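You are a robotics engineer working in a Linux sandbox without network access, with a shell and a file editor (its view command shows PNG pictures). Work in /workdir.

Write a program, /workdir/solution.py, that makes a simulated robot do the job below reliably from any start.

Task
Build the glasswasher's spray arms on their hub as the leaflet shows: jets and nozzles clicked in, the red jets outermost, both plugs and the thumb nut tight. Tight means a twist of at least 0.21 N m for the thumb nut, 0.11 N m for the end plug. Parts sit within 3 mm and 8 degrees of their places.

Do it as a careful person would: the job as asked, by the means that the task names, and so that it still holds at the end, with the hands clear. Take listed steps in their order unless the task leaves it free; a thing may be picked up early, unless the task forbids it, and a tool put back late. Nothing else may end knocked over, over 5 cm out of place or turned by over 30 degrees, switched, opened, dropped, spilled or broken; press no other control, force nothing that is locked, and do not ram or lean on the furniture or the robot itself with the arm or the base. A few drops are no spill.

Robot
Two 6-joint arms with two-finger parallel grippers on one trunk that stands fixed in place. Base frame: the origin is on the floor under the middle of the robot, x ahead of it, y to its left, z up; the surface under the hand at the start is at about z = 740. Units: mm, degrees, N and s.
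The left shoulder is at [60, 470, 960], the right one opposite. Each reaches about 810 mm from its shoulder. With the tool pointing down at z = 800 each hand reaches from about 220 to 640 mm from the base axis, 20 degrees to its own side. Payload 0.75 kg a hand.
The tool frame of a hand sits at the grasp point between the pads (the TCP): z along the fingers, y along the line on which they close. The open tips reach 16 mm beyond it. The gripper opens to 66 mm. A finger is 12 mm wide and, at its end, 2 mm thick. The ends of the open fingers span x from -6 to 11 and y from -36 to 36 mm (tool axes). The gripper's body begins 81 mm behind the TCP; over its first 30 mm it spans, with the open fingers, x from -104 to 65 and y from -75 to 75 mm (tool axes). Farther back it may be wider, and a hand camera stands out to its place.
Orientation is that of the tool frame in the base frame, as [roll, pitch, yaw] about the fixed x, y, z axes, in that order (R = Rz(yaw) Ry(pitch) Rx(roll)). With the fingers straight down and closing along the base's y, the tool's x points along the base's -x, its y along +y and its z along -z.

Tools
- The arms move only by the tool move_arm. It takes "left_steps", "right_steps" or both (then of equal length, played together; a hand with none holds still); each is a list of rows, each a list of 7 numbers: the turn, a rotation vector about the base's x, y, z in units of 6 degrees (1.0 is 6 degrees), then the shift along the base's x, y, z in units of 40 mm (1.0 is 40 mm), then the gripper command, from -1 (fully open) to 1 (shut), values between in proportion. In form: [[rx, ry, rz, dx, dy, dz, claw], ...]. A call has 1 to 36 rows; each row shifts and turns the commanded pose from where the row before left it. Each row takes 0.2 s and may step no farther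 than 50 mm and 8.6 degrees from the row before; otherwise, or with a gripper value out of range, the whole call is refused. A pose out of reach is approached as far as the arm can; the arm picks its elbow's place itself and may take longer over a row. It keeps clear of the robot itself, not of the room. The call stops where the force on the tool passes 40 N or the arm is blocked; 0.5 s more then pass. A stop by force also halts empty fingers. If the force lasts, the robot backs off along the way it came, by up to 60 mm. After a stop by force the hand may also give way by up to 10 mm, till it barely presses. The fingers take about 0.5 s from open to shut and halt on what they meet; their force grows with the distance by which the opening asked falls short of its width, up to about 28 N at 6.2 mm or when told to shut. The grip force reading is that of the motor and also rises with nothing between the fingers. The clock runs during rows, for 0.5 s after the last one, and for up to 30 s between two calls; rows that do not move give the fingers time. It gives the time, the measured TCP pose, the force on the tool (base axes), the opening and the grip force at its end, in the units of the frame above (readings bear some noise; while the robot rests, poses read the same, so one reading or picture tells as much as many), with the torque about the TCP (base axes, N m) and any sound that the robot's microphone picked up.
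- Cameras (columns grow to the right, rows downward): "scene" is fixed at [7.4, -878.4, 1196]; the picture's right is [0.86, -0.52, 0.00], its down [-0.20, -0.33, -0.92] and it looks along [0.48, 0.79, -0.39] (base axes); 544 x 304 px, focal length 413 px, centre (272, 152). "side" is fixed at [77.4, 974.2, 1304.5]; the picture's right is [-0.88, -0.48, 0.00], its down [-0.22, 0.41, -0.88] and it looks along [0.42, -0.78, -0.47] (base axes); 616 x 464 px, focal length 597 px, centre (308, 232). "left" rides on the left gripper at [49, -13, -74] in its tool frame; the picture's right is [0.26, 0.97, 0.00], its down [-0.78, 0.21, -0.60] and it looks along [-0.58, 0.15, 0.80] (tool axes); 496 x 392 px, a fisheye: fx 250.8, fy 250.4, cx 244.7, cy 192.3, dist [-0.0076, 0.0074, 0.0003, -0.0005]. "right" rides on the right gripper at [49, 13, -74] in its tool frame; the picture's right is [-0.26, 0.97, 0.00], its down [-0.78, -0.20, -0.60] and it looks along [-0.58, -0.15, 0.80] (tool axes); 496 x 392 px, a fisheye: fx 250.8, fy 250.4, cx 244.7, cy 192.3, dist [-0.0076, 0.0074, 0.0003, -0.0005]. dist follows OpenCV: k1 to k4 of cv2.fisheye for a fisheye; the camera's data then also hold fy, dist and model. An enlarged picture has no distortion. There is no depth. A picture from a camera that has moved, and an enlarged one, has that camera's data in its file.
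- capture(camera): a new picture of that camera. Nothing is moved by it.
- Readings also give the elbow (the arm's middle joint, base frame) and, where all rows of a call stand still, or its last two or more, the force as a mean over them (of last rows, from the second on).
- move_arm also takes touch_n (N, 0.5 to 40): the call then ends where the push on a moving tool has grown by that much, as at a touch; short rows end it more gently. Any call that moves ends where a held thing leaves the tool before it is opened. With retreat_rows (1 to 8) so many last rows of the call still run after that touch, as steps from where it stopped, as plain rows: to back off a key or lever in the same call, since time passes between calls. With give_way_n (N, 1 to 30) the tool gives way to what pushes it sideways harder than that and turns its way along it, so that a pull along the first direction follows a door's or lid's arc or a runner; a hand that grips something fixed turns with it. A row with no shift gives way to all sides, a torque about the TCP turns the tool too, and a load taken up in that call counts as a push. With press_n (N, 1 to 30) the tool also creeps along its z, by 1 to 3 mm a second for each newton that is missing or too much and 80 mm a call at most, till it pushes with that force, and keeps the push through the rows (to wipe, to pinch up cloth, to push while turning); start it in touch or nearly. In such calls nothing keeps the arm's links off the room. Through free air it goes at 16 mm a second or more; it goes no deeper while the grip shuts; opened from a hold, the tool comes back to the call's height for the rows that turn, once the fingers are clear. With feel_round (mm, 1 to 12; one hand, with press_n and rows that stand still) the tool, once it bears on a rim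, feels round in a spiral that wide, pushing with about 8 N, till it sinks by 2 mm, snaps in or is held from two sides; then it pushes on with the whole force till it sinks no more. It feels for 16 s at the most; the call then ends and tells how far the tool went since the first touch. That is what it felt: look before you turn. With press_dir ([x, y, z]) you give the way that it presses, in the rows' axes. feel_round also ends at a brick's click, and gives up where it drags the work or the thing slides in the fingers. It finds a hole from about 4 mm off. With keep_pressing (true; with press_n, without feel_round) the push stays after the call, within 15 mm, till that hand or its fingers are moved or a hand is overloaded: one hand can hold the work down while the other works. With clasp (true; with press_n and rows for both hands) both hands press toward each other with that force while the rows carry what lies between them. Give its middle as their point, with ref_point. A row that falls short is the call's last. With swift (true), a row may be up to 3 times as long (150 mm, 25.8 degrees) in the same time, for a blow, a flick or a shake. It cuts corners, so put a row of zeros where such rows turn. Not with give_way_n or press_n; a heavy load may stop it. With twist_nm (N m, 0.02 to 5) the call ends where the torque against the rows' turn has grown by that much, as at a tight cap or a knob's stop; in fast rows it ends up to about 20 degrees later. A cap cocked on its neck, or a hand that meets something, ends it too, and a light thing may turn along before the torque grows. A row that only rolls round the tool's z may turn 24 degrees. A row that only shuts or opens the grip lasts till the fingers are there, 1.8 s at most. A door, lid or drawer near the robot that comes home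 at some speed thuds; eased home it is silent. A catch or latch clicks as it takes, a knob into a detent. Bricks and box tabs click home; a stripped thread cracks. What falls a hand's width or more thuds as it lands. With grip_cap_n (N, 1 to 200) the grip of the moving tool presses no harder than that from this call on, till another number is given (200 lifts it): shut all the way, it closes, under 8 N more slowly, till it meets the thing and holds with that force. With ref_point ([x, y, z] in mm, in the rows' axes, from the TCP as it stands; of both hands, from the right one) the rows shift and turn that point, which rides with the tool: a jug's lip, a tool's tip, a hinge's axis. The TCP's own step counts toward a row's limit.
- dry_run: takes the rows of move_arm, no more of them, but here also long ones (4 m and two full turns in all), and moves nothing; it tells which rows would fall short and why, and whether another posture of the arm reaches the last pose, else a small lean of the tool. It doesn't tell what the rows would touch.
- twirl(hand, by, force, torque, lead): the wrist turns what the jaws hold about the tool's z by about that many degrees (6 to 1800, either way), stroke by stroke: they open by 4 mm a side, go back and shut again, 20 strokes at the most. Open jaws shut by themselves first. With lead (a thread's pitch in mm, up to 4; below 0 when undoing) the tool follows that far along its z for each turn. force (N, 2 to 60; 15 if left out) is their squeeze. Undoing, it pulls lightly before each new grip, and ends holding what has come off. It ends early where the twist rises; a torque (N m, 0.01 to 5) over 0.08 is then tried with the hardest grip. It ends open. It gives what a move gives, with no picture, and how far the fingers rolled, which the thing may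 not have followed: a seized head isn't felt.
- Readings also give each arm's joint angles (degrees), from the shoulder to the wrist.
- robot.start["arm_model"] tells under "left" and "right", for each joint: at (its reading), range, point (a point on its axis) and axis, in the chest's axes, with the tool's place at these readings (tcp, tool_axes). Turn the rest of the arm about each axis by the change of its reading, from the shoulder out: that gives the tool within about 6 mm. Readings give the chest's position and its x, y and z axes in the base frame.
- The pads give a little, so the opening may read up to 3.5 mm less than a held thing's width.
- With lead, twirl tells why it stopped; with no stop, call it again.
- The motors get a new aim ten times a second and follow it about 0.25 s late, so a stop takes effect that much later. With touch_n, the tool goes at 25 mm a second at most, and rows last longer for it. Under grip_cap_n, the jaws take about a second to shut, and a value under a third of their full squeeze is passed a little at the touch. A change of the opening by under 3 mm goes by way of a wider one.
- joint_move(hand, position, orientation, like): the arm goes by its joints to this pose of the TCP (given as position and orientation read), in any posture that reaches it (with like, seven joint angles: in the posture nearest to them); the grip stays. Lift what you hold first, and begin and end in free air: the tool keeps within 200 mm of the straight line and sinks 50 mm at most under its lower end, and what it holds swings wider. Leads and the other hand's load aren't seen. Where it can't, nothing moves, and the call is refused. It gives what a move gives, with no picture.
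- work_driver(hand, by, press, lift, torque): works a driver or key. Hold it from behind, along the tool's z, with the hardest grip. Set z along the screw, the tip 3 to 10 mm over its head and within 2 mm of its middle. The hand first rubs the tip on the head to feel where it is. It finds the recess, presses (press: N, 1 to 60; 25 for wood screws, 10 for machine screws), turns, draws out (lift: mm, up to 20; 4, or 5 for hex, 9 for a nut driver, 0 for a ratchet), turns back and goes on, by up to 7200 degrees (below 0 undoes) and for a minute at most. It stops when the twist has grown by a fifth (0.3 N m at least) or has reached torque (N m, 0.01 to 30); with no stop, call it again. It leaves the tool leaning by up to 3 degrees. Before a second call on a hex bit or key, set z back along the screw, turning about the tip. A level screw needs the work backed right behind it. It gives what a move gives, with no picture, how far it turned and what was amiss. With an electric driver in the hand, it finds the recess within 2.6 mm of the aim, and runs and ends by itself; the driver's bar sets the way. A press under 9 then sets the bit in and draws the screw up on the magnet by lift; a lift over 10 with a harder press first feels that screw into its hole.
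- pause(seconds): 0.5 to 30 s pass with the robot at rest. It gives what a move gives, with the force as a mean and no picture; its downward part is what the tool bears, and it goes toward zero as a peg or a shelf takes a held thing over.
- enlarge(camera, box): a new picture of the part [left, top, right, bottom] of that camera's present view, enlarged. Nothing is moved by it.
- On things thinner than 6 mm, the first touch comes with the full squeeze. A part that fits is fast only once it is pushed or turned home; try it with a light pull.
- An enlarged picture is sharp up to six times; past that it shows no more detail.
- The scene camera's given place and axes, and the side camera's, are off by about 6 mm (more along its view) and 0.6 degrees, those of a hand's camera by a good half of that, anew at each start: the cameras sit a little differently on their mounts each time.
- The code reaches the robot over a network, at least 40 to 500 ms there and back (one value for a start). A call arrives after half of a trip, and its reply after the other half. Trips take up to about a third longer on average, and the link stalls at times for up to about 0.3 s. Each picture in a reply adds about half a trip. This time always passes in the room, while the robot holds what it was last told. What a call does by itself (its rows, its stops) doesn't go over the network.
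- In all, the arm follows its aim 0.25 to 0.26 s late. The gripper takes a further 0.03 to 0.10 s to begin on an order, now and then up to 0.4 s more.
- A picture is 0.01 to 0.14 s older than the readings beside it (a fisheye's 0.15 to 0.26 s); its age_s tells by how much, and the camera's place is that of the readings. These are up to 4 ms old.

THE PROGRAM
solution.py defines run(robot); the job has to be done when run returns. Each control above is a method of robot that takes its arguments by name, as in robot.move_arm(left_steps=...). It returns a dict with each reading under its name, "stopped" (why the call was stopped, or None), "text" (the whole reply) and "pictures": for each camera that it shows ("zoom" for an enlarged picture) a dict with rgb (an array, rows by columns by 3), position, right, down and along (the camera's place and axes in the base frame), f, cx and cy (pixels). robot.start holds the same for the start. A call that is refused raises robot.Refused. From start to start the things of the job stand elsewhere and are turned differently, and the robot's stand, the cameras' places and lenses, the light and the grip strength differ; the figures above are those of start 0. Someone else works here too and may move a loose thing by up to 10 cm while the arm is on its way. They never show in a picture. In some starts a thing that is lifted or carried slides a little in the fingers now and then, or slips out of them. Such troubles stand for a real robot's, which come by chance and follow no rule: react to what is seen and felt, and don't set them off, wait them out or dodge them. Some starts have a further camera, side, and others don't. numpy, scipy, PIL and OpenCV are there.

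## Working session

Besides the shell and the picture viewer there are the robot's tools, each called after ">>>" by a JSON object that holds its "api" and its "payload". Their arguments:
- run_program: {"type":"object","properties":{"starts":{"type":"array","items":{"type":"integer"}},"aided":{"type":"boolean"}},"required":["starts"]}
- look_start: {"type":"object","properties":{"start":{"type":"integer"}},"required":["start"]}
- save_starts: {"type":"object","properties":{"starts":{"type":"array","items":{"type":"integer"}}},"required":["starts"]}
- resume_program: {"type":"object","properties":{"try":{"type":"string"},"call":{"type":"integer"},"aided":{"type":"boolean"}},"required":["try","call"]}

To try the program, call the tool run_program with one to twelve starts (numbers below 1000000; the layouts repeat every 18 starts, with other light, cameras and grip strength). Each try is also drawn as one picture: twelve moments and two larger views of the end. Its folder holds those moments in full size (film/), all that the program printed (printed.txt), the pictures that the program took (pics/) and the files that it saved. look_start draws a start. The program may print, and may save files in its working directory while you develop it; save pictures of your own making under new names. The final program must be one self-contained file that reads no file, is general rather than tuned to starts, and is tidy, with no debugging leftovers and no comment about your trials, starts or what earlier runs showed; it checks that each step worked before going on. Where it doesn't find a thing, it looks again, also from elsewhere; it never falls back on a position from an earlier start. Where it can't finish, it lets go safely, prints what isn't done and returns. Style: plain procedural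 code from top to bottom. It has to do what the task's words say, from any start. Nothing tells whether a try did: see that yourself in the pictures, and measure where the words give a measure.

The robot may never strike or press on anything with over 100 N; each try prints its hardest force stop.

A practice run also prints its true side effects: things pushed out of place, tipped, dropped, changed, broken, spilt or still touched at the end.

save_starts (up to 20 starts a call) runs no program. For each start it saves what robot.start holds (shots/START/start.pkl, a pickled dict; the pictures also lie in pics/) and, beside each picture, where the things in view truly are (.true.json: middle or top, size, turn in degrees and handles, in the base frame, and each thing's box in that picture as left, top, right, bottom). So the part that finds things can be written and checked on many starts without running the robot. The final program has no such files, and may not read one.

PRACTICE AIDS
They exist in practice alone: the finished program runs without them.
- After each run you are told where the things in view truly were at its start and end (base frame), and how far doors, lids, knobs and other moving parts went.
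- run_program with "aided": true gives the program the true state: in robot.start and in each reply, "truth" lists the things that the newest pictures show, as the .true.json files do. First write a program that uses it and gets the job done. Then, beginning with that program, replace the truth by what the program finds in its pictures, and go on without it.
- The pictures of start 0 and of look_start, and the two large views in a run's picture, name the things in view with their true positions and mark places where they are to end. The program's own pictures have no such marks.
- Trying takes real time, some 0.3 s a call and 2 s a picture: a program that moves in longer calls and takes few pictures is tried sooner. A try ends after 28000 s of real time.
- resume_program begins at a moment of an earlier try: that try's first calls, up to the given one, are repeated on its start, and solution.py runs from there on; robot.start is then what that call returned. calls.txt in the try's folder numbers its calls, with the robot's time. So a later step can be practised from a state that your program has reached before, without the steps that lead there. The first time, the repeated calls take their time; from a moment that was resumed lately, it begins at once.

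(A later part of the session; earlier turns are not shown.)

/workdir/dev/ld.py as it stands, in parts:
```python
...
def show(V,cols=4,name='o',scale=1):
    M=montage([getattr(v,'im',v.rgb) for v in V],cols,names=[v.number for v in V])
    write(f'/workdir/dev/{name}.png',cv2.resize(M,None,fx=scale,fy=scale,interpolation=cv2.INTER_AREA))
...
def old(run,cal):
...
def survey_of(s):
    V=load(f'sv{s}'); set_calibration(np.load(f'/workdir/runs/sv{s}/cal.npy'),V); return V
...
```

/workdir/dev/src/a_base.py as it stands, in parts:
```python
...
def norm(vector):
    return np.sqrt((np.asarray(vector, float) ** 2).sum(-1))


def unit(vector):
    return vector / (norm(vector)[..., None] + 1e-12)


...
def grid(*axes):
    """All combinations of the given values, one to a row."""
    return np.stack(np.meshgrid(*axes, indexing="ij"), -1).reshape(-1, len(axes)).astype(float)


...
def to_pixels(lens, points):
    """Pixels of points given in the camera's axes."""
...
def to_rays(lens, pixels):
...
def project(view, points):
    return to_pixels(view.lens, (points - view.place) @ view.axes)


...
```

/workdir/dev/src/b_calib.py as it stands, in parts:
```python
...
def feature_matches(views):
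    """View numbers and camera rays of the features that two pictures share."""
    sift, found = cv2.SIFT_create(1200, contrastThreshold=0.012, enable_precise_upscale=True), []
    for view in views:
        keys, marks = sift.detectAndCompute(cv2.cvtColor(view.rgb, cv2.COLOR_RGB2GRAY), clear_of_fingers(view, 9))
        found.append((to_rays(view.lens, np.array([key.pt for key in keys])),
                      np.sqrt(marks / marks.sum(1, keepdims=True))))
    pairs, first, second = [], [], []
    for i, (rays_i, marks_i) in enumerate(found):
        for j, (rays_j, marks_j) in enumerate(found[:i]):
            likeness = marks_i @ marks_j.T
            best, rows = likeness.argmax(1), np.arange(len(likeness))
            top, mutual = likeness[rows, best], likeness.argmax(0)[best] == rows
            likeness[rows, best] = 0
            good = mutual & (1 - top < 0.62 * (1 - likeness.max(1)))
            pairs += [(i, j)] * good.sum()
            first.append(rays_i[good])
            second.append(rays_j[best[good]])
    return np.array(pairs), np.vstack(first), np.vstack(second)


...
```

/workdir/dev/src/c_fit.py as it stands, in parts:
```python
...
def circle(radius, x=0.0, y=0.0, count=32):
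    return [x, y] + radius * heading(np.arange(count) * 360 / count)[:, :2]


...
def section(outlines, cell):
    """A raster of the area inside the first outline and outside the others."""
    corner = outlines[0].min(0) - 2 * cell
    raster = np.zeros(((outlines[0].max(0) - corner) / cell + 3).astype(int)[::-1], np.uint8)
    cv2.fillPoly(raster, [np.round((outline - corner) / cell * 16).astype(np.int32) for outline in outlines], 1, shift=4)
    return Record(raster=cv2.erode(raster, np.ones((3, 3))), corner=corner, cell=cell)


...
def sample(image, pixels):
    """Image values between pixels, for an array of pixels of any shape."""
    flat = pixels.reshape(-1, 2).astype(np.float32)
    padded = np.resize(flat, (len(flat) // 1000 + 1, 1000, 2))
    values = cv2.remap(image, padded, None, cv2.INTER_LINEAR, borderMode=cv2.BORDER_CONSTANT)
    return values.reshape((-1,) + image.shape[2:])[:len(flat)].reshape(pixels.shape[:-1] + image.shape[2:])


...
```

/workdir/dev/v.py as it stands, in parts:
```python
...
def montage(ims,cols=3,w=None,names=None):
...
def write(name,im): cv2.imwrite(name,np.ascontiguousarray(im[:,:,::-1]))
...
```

View /workdir/start0/pics/000_scene.png

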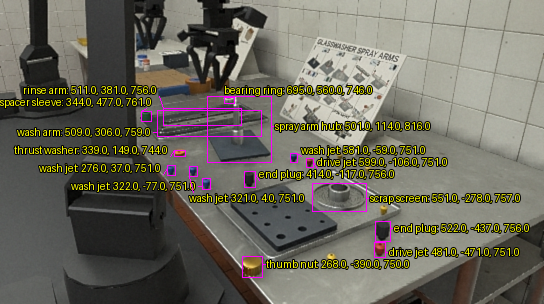

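View /workdir/start0/pics/000_side.png

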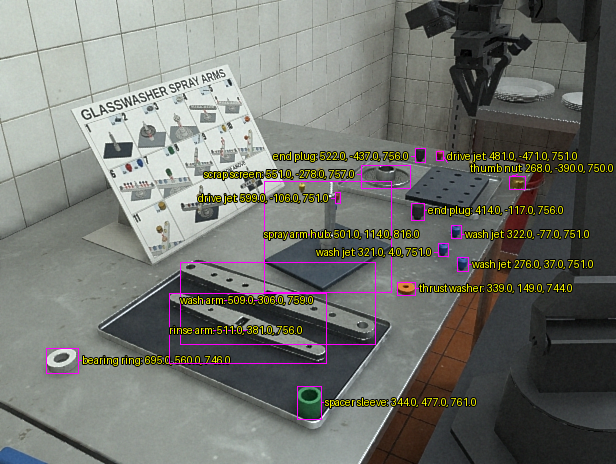

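```bash
cd /workdir; cat dev/v.py dev/t_fin.py dev/t_dim.py dev/t_dim2.py dev/t_o.py; ls runs; ls runs/sv0/ ; ls shots/0 shots/0/pics
```

```text
import pickle,sys,numpy as np,cv2
def montage(ims,cols=3,w=None,names=None):
    H=max(i.shape[0] for i in ims);W=max(i.shape[1] for i in ims)
    rows=(len(ims)+cols-1)//cols
    M=np.zeros((H*rows,W*cols,3),np.uint8)
    for j,im in enumerate(ims):
        im=im.copy()
        if names: cv2.putText(im,str(names[j]),(5,20),0,0.6,(255,255,0),2)
        M[j//cols*H:j//cols*H+im.shape[0], j%cols*W:j%cols*W+im.shape[1]]=im
    return M
def write(name,im): cv2.imwrite(name,np.ascontiguousarray(im[:,:,::-1]))
if __name__=='__main__':
    L=pickle.load(open(f'runs/{sys.argv[1]}/log.pkl','rb'))['log']
    if len(sys.argv)<3:
        for i,e in enumerate(L): print(i,e['name'],e['pic']['rgb'].shape)
    else:
        I=[int(a) for a in sys.argv[2].split(',')]
        write('dev/o.png',montage([L[i]['pic']['rgb'] for i in I],int(sys.argv[3]) if len(sys.argv)>3 else 3,names=[f"{i} {L[i]['name']}" for i in I]))
exec(open('dev/ld.py').read())
from scipy.optimize import least_squares
np.set_printoptions(precision=2)
V=old('010_start1','sv1'); D=[]
for i in (16,18,20,22):
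    v=V[i]; D.append((v.lens,v.hand.mount,v.opening,brightness(v.rgb).mean(2),0)); print(v.opening)
k=1
for s in range(18):
    S=survey_of(s)
    for h in world.hands:
        im=np.percentile([brightness(v.rgb).mean(2) for v in S if v.hand is h],70,axis=0).astype(np.float32); D.append((h.lens,h.mount,66.,im,k)); k+=1
def verts(x,op,sg):
    zt,xa,xb,yi,yo,xc,xd,yi2,yo2=x[:9]
    P=np.array([[xb,yi,zt],[xb,yo,zt],[xa,yo,zt],[xa,yi,zt],[xd,yi2,-24],[xd,yo2,-24],[xc,yo2,-24],[xc,yi2,-24]]); P[:,1]=(P[:,1]+op/2)*sg; return P
E_=[(0,1),(1,2),(2,3),(3,0),(0,4),(1,5),(2,6),(3,7)]
def pts(x,d,sg,sel=None):
    lens,m,op,im,k=d; P=verts(x,op,sg); c=m[0]+x[9+3*k:12+3*k]
    if sel is None:
        Y=(P-c)@m[1]; hull=cv2.convexHull((Y[:,:2]/Y[:,2:]).astype(np.float32),returnPoints=False)[:,0]
        sel=[(a,b) for a,b in zip(hull,np.roll(hull,-1)) if (a,b) in E_ or (b,a) in E_]; sel=[(a,b,t) for a,b in sel for t in (np.linspace(.05,.85,14) if max(a,b)>3 else np.linspace(.25,.75,5) if norm(P[a]-P[b])>5 else [.5])]; sel=np.array(sel)
    a,b,t=sel[:,0].astype(int),sel[:,1].astype(int),sel[:,2:]; X=P[a]+t*(P[b]-P[a]); u=to_pixels(lens,(X-c)@m[1]); n=unit(to_pixels(lens,(X+.1*unit(P[b]-P[a])-c)@m[1])-u)[:,::-1]*[1,-1]
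    return u,n,sel
x0=np.r_[16,-2,8,-.5,1.5,-17,16,2.5,18.5,np.zeros(3*k)]; x=x0.copy(); sd=np.r_[[5]*9,[.6]*(3*k)]
for reach in (14,10,7,5,4,3,3):
    M=[]
    for d in D:
        for sg in (-1,1):
            u,n,sel=pts(x,d,sg); o=np.arange(-reach,reach+.1,.25); pr=sample(np.exp(d[3]).astype(np.float32),u[:,None]+o[:,None]*n[:,None]); g=cv2.GaussianBlur(np.diff(pr,axis=1),(9,1),2)
            j=g.argmax(1); M.append((d,sg,sel,u+n*(o[j]+.125)[:,None],n,np.clip(g.max(1)/3,0,1)*(2 if d[4]==0 else 1)))
    f=lambda x:np.r_[np.concatenate([w*((pts(x,d,sg,sel)[0]-t)*n).sum(1) for d,sg,sel,t,n,w in M]),(x-x0)/sd]
    from scipy.sparse import lil_matrix
    Sp=lil_matrix((len(f(x)),len(x))); r=0
    for d,sg,sel,*_ in M: Sp[r:r+len(sel),:9]=1; Sp[r:r+len(sel),9+3*d[4]:12+3*d[4]]=1; r+=len(sel)
    for i in range(len(x)): Sp[r+i,i]=1
    R=least_squares(f,x,loss='soft_l1',f_scale=.7,jac_sparsity=Sp,max_nfev=8); x=R.x
    print(x[:9],np.median(abs(R.fun)),x[9:].reshape(-1,3).std(0),x[9:].reshape(-1,3).mean(0))
out=[]
for d in D[:6]:
    im=cv2.cvtColor(np.clip(np.exp(d[3])-25,0,255).astype(np.uint8),cv2.COLOR_GRAY2RGB); im=(255*(im/255.)**.6).astype(np.uint8)
    for sg in (-1,1):
        for a in pts(x,d,sg)[0]: cv2.circle(im,tuple(np.round(a*16).astype(int)),14,(255,0,255),-1,cv2.LINE_AA,4)
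        P=verts(x,d[2],sg)
        for sec in ([(x_,y_,z_) for x_ in(-27,28) for y_ in (4,25) for z_ in(-45,-60)],):
            Q=np.array(sec,float); Q[:,1]=(Q[:,1]+d[2]/2)*sg
            for a in to_pixels(d[0],(Q-d[1][0])@d[1][1]): cv2.circle(im,tuple(np.round(a).astype(int).tolist()),3,(0,255,0),-1)
    out.append(im)
write('dev/o.png',montage(out,3))
exec(open('dev/ld.py').read())
np.set_printoptions(precision=2)
def clear_of_fingers(view,m):
    M=np.zeros(view.rgb.shape[:2],np.uint8); M[3:-3,3:-3]=255; return M
V=old('007_start0','sv0')
P={'jet':((1,3),(322,-77,740),[3.5,5.5,2.5,8,9,19,5.5,23,3],lambda a,b,c,d,e,f,g,h,i:[lathe([(0,0),(a,0),(b,c),(b,d),(e,d),(e,f),(g,h),(0,h)],[(i,h+.1)],1.5)]),
'red':((15,17),(481,-471,740),[3.5,5.5,2.5,8,9,19,5.5,23,3],lambda a,b,c,d,e,f,g,h,i:[lathe([(0,0),(a,0),(b,c),(b,d),(e,d),(e,f),(g,h),(0,h)],[(i,h+.1)],1.5)]),
'plug':((5,7),(414,-117,740),[5.5,7.5,2.5,10,12,32],lambda a,b,c,d,e,h:[lathe([(0,0),(a,0),(b,c),(b,d),(e,d),(e,h),(0,h)],[],1.5)]),
'screen':((9,11),(551,-278,744),[18.7,58.5,8,55,3,23,26],lambda a,b,c,d,e,f,h:[lathe([(a,0),(b,0),(b,c),(d,c),(d,e),(f,e),(f,h),(a,h)],[],3)]),
'nut':((19,),(268,-390,740),[16,18,14.5],lambda a,b,c:[lathe([(0,0),(a,0),(a,b),(c,20),(0,20)],[],2)]),
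'washer':((21,23),(339,149,740),[4.5,15,7.5,14.5,8,5.5,7],lambda a,b,c,d,h,e,f:[lathe([(a,0),(b,0),(b,c),(d,h),(e,h),(a,f)],[],2)]),
'sleeve':((25,),(344,477,748),[10.5,15,25.3,14.3,11.3,25],lambda a,b,c,d,e,f:[lathe([(a,0),(b,0),(b,c),(d,26),(e,26),(a,f)],[],2)]),
'ring':((27,),(695,560,740),[10.5,20,11.5,19.5,11.5,11],lambda a,b,c,d,e,f:[lathe([(a,0),(b,0),(b,c),(d,12),(e,12),(a,f)],[],2)])}
out=[]
for n,(I,pl,x0,mk) in P.items():
    vs=[V[i] for i in I]; b=body(mk(*x0),pl)
    if n=='jet': b.place=np.array(min([t['centre'] for t in vs[0].truth if 'jet' in t['name']],key=lambda c:norm(project(vs[0],np.array(c))-248)))-[0,0,11]
    if n=='red': b.place=np.array(min([t['centre'] for t in vs[0].truth if 'drive' in t['name']],key=lambda c:norm(project(vs[0],np.array(c))-248)))-[0,0,11]
    if n=='plug': b.place=np.array(min([t['centre'] for t in vs[0].truth if 'plug' in t['name']],key=lambda c:norm(project(vs[0],np.array(c))-248)))-[0,0,16]
    t=time.time(); f=fit(b,vs,[3,3,1,0,0,0]); t=time.time()-t
    x,sd=shape_fit(lambda x:[body(mk(*x[3:]),x[:3])],np.r_[f.place,x0],vs,[2,2,.5]+[1]*len(x0))
    print(n,round(t,2),f.place-b.place,round(f.support,2),x[:3]-b.place,x[3:],sd[3:])
    for v in vs: draw(v,[body(mk(*x[3:]),x[:3])]); out.append(v)
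show(out,4,scale=.8)
exec(open('dev/ld.py').read())
np.set_printoptions(precision=2)
def clear_of_fingers(view,m):
    M=np.zeros(view.rgb.shape[:2],np.uint8); M[3:-3,3:-3]=255; return M
V=old('007_start0','sv0')
def flats(r,w):
    c=circle(r,count=64); c[:,1]=np.clip(c[:,1],-w,w); return c
def mk(x):
    ph,br,bh,bc,sr,sw,sh,ch,c2,tr,tc=x[4:]
    return [body([prism(rectangle(200,140,2),0,ph),lathe([(0,ph),(br,ph),(br,bh-bc),(br-c2,bh),(0,bh)],[],2),prism(flats(sr,sw),bh,sh-ch,step=1.5),prism(flats(sr-ch*.7,sw-ch*.7),sh-ch,sh,step=1.5,foot=False),
      lathe([(0,sh),(tr,sh),(tr,152-tc),(tr-tc,152),(0,152)],[],1.5)],x[:3],about(2,x[3]))]
x0=np.array([500,115.5,738.5,77,8,18,54,3,10,7,130,3,3,4,1.2])
vs=[V[i] for i in (45,47,49,51)]
for v in vs:
    f=fit(mk(x0)[0],[v],[2,2,2,0,0,1]); print(f.place,bearing(f.axes[:,0]),f.support)
x,sd=shape_fit(mk,x0,vs,[2,2,2,1]+[2]*11,reaches=(10,8,7,5,4,3,2.5,2)); print(x,sd)
for v in vs: draw(v,mk(x))
show(vs,4)
# composites
out=[]
for s in (0,7,9,16):
    S=survey_of(s); G=grid(np.arange(900,100,-1.),np.arange(800,-900,-1.),[748]); st=[]
    for h in world.hands:
        m=cv2.erode((np.percentile([v.rgb[...,1] for v in S if v.hand is h],85,axis=0)>75).astype(np.uint8),np.ones((9,9)))
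        for v in S:
            if v.hand is not h: continue
            u=project(v,G); w=sample(m,u)*(norm(G-v.place)/300)**-6; st.append((sample(v.rgb,u),w))
    im=(sum(a*w[:,None] for a,w in st)/(sum(w for a,w in st)[:,None]+1e-9)).astype(np.uint8).reshape(800,1700,3)
    for x_ in range(0,800,100): cv2.line(im,(0,x_),(15,x_),(255,255,0))
    for y in range(0,1700,100): cv2.line(im,(y,0),(y,15),(255,255,0))
    out.append(cv2.resize(im,None,fx=.5,fy=.5,interpolation=cv2.INTER_AREA))
write('dev/o1.png',montage(out,2))
exec(open('dev/ld.py').read())
V=old('007_start0','sv0')
def ortho(v,c,yaw,L,W,s=4):
    G=grid(np.arange(-W,W,1/s),np.arange(-L,L,1/s))[:,::-1]; X=c+np.c_[G,0*G[:,0]]@about(2,yaw).T
    im=sample(v.rgb,project(v,X)).reshape(int(2*W*s),-1,3).copy()
    for x in range(-180,181,10): cv2.line(im,(int((x+L)*s),0),(int((x+L)*s),14 if x%50==0 else 6),(255,255,0))
    for y in range(-20,21,10): cv2.line(im,(int(L*s)-4,int((y+W)*s)),(int(L*s)+4,int((y+W)*s)),(255,255,0))
    return im
write('dev/o.png',np.vstack([ortho(V[i],np.array([507.5,307.5,768.5]),-1,190,28) for i in (28,29,32,33)]+[ortho(V[i],np.array([509.5,382.5,762.5]),-1,190,24) for i in (36,37,40,41)]))
002_start1
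003_start0
004_start0
005_start0
007_start0
008_start0
009_start0
009_start1
009_start2
010_start1
011_start0
011_start1
011_start2
012_start0
012_start2
013_start4
014_start0
014_start1
014_start10
014_start11
014_start12
014_start2
014_start3
014_start5
014_start6
014_start7
014_start8
014_start9
015_start13
015_start14
015_start15
015_start16
015_start17
sv0
sv1
sv10
sv11
sv12
sv13
sv14
sv15
sv16
sv17
sv2
sv3
sv4
sv5
sv6
sv7
sv8
sv9
X.npy
cal.npy
calls.txt
film
film.png
log.pkl
log.txt
pics
printed.txt
solution.py
shots/0:
pics
start.pkl

shots/0/pics:
000_left.json
000_left.png
000_left.true.json
000_right.json
000_right.png
000_right.true.json
000_scene.json
000_scene.png
000_scene.true.json
000_side.json
000_side.png
000_side.true.json
```

```bash
cd /workdir; cat >> dev/src/a_base.py <<'EOF'

# ---------------------------------------------------------------- the gripper

FINGERTIP = np.array([2.9, 0.0, 16.4])
FINGER = [(16.4, -2.1, 7.9, 0.1, 1.7), (-24, -16.5, 16, 4, 19.5), (-45, -24, 27, 6, 26), (-81, -30, 28, 0, 30)]


def finger_sections(opening, margin=0.0):
    """Corners of both fingers' cross-sections in the tool's axes, by finger and section."""
    return np.array([[[(x, side * (opening / 2 + y), z + margin) for x in (back - margin, front + margin)
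                       for y in (inner - margin, outer + margin)] for z, back, front, inner, outer in FINGER]
                     for side in (-1, 1)])


def clear_of_fingers(view, margin):
    """A mask of the picture without the gripper and so many mm round it."""
    mask = np.zeros(view.rgb.shape[:2], np.uint8)
    mask[3:-3, 3:-3] = 255
    blocks = [finger[i:i + 2].reshape(-1, 3) for finger in finger_sections(view.opening, margin) for i in range(3)]
    blocks += [grid([-30, 22], [y, y + 25], [-81, -85]) for y in range(-75, 75, 25)] + [grid([-110, 0], [-23, 23], [-96, -100])]
    for corners in blocks:
        lines = corners[:, None] + np.linspace(0, 1, 9)[:, None, None, None] * (corners - corners[:, None])
        local = (lines.reshape(-1, 3) - view.hand.mount[0]) @ view.hand.mount[1]
        pixels = to_pixels(view.lens, local[local[:, 2] > 3])
        if len(pixels):
            cv2.fillConvexPoly(mask, cv2.convexHull(np.clip(pixels, -2e4, 2e4).round().astype(np.int32)), 0)
    return mask
EOF
cat > dev/t_m.py <<'EOF'
exec(open('dev/ld.py').read())
V=survey_of(3); O=old('010_start1','sv1'); out=[V[0],V[5],V[14],O[16],O[17],O[18]]
for v in out:
    t=time.time(); m=clear_of_fingers(v,.9); print(time.time()-t)
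    im=(255*(v.rgb/255.)**.6).astype(np.uint8); im[cv2.morphologyEx(m,cv2.MORPH_GRADIENT,np.ones((2,2)))>0]=(255,0,255); v.im=im
show(out,3)
EOF
python3 dev/t_m.py
```

```text
0.0034639835357666016
0.004021406173706055
0.0033190250396728516
0.0021543502807617188
0.0034132003784179688
0.002099752426147461
```

View /workdir/dev/o.png

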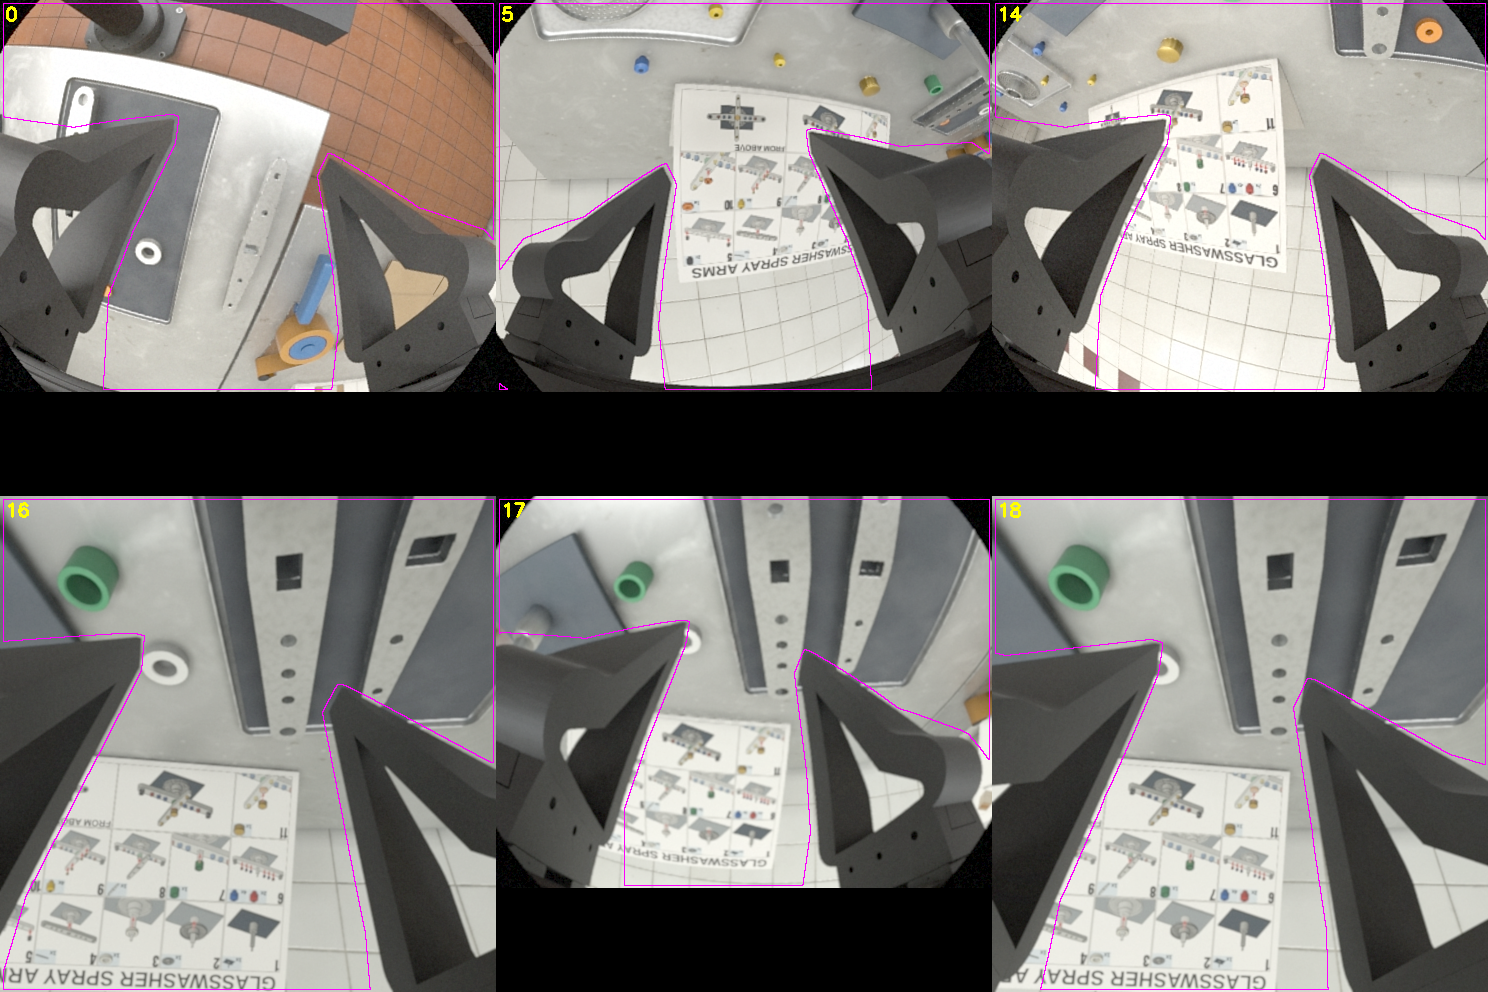

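```bash
cd /workdir; python3 - <<'EOF'
s=open('dev/src/a_base.py').read()
i=s.index('def clear_of_fingers')
s=s[:i]+'''def clear_of_fingers(view, margin):
    """A mask of the picture without the lens's dark rim, the gripper and so many mm round the fingers."""
    width, height = view.lens.size
    lines = to_rays(view.lens, grid(np.arange(1, height, 4), np.arange(1, width, 4))[:, ::-1])
    clear = (lines[:, 2] > 0.52) & (lines @ view.hand.mount[1][2] > 0.34)
    mask = cv2.resize(np.uint8(255) * clear.reshape(-1, (width + 2) // 4), (width, height), interpolation=cv2.INTER_NEAREST)
    mask[:3], mask[-3:], mask[:, :3], mask[:, -3:] = 0, 0, 0, 0
    for finger in finger_sections(view.opening, margin):
        for corners in np.hstack([finger[:-1], finger[1:]]):
            points = corners[:, None] + np.linspace(0, 1, 9)[:, None, None, None] * (corners - corners[:, None])
            local = (points.reshape(-1, 3) - view.hand.mount[0]) @ view.hand.mount[1]
            pixels = np.clip(to_pixels(view.lens, local[local[:, 2] > 1]), -2e4, 2e4)
            cv2.fillConvexPoly(mask, cv2.convexHull(pixels.round().astype(np.int32)), 0)
    return mask
'''
open('dev/src/a_base.py','w').write(s)
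EOF
sed -i 's/clear_of_fingers(view, 9)/clear_of_fingers(view, 3)/' dev/src/b_calib.py
python3 dev/t_m.py
cat > dev/t_all.py <<'EOF'
exec(open('dev/ld.py').read())
out=[]
for s in range(18):
    S=survey_of(s); G=grid(np.arange(880,200,-2.),np.arange(800,-900,-2.),[746]); a=0;b=1e-9
    for v in S:
        u=project(v,G); w=(sample(clear_of_fingers(v,3),u)==255)*(norm(G-v.place)/300)**-5*((G-v.place)@v.axes[:,2]>0)*(-unit(G-v.place)[:,2])**6; a=a+sample(v.rgb,u)*w[:,None]; b=b+w
    im=(a/b[:,None]).astype(np.uint8).reshape(340,850,3)
    cv2.putText(im,str(s),(5,25),0,.8,(255,255,0),2)
    for y in (470,-470): cv2.circle(im,(int((800-y)/2),int((880-60)/2)),int(590/2),(0,255,255),1)
    out.append(im)
write('dev/z0.png',montage(out[:6],2)); write('dev/z1.png',montage(out[6:12],2)); write('dev/z2.png',montage(out[12:],2))
EOF
python3 dev/t_all.py
```

```text
0.0040433406829833984
0.003448009490966797
0.0038237571716308594
0.0028290748596191406
0.003941774368286133
0.00292205810546875
```

View /workdir/dev/z0.png

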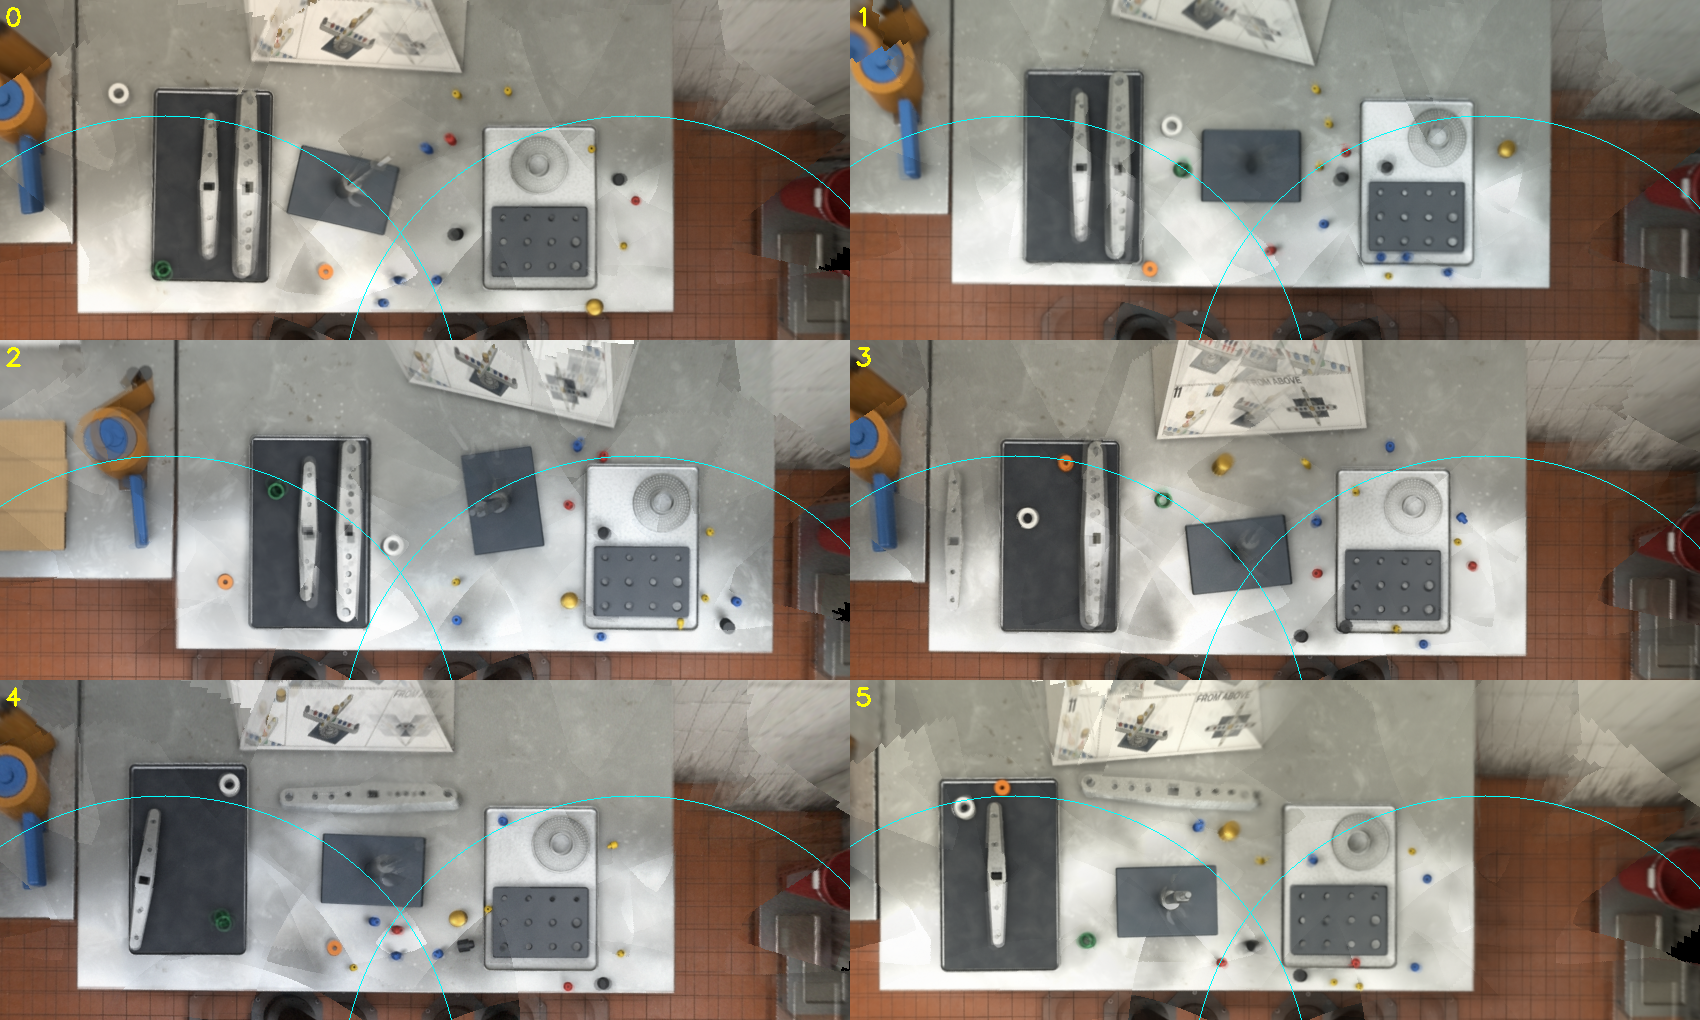

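View /workdir/dev/z1.png

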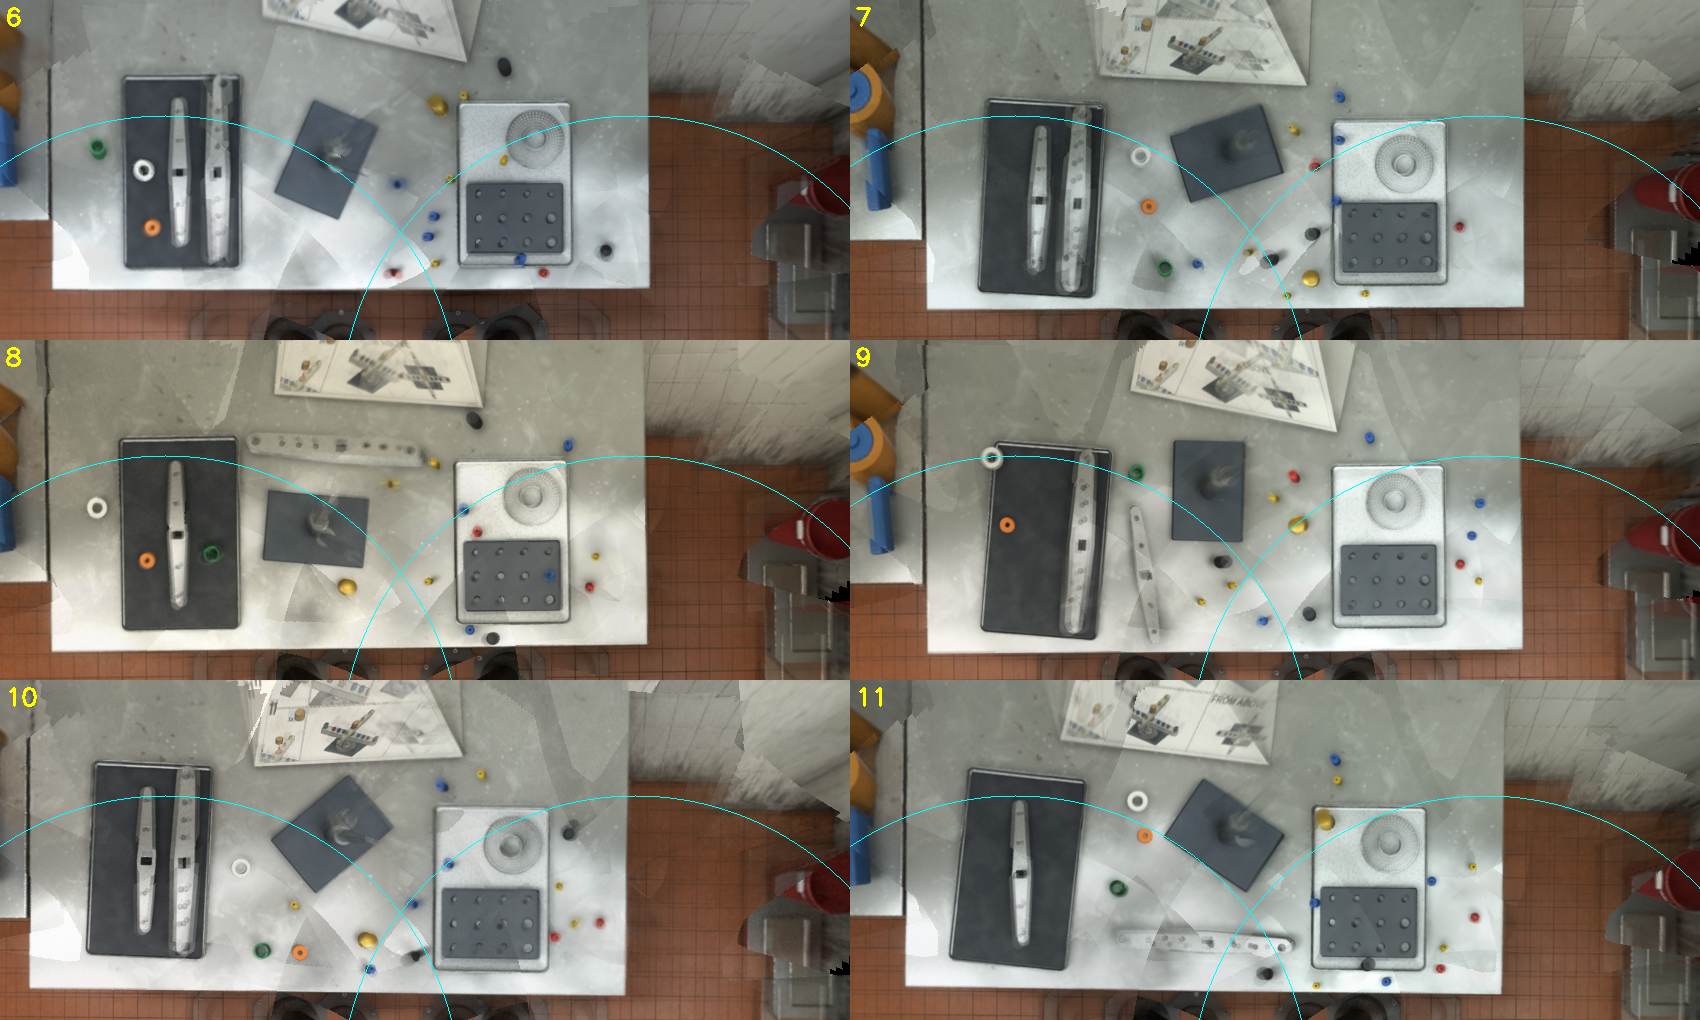

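View /workdir/dev/z2.png

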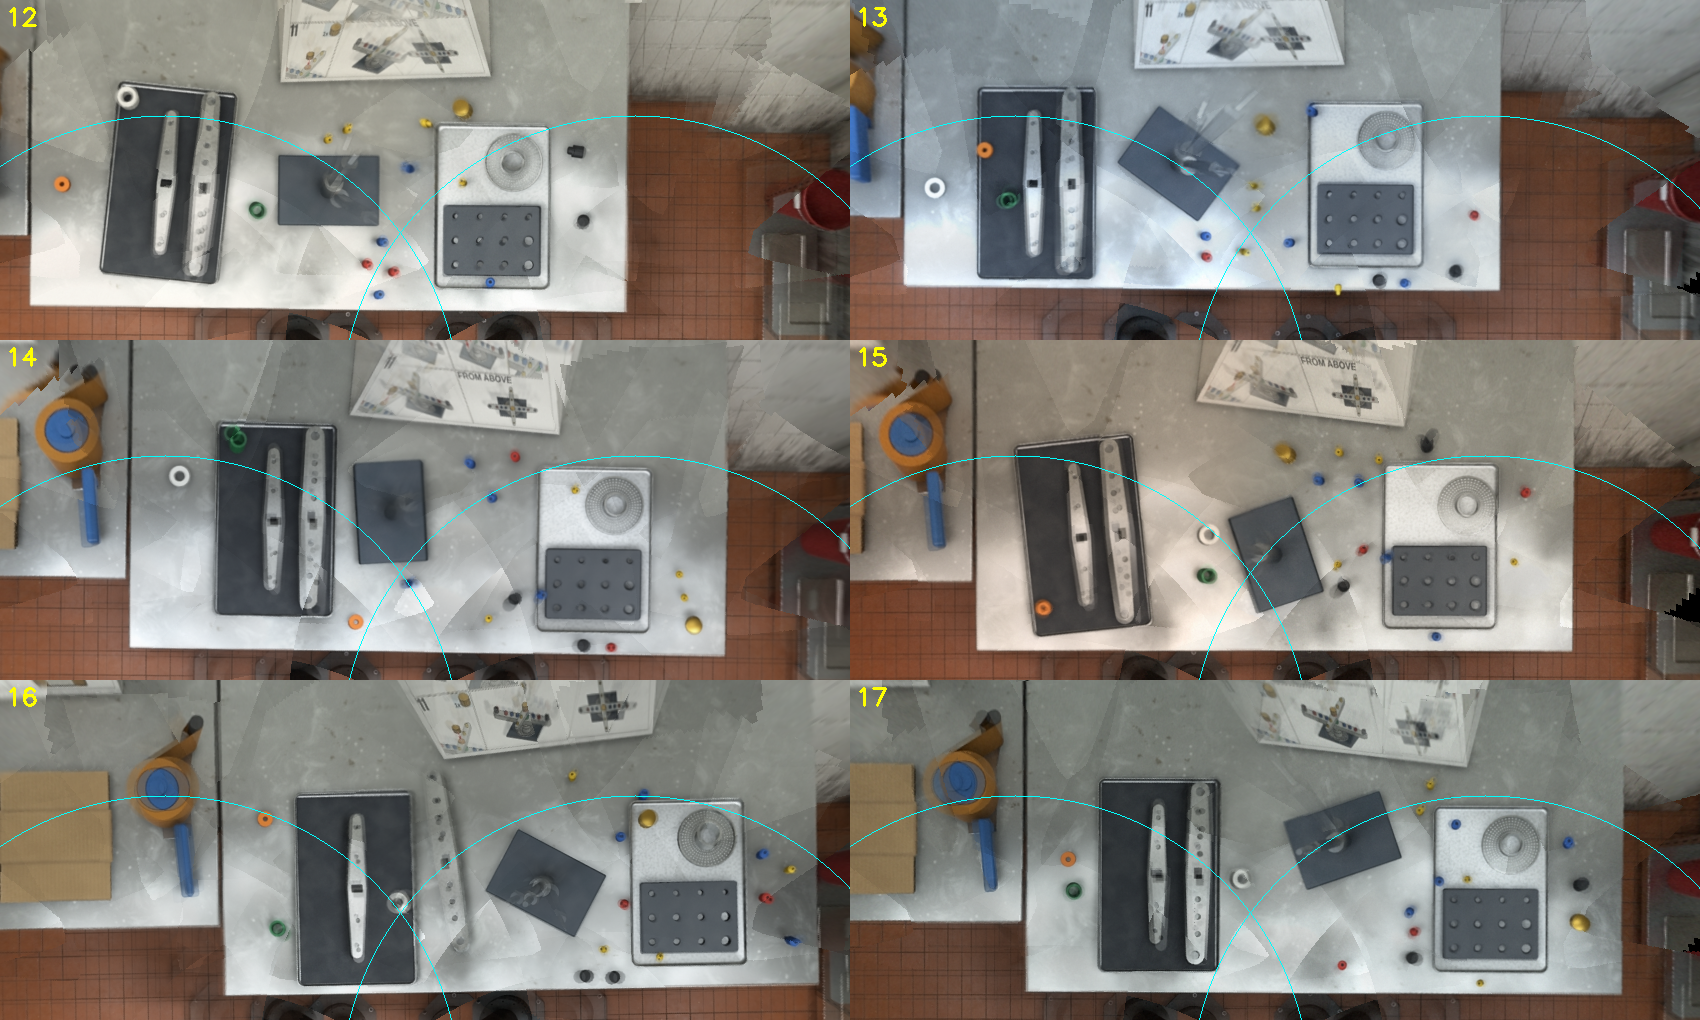

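```bash
cd /workdir; head -5 runs/sv0/calls.txt; tail -3 runs/sv0/calls.txt; cat > dev/t_x.py <<'EOF'
exec(open('dev/ld.py').read())
V=old('007_start0','sv0'); print([(v.number,v.name) for v in V])
S=survey_of(0)
show([V[i] for i in (8,9,10,11,18,24,25,26)]+[S[i] for i in (13,15,14,8)],4,scale=.85)
EOF
python3 dev/t_x.py
```

```text
1 1.3 s joint_move
2 2.1 s joint_move
3 6.5 s move_arm
4 6.6 s capture
5 6.7 s capture
33 56.2 s move_arm
34 56.3 s capture
35 56.4 s capture
[(0, 'jet'), (1, 'jet'), (2, 'jet'), (3, 'jet'), (4, 'plug'), (5, 'plug'), (6, 'plug'), (7, 'plug'), (8, 'screen'), (9, 'screen'), (10, 'screen'), (11, 'screen'), (12, 'rack'), (13, 'rack'), (14, 'red'), (15, 'red'), (16, 'red'), (17, 'red'), (18, 'nut'), (19, 'nut'), (20, 'washer'), (21, 'washer'), (22, 'washer'), (23, 'washer'), (24, 'sleeve'), (25, 'sleeve'), (26, 'ring'), (27, 'ring'), (28, 'wash'), (29, 'wash'), (30, 'wash'), (31, 'wash'), (32, 'wash2'), (33, 'wash2'), (34, 'wash2'), (35, 'wash2'), (36, 'rinse'), (37, 'rinse'), (38, 'rinse'), (39, 'rinse'), (40, 'rinse2'), (41, 'rinse2'), (42, 'rinse2'), (43, 'rinse2'), (44, 'hubtop'), (45, 'hubtop'), (46, 'hubtop'), (47, 'hubtop'), (48, 'hub'), (49, 'hub'), (50, 'hub'), (51, 'hub')]
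```

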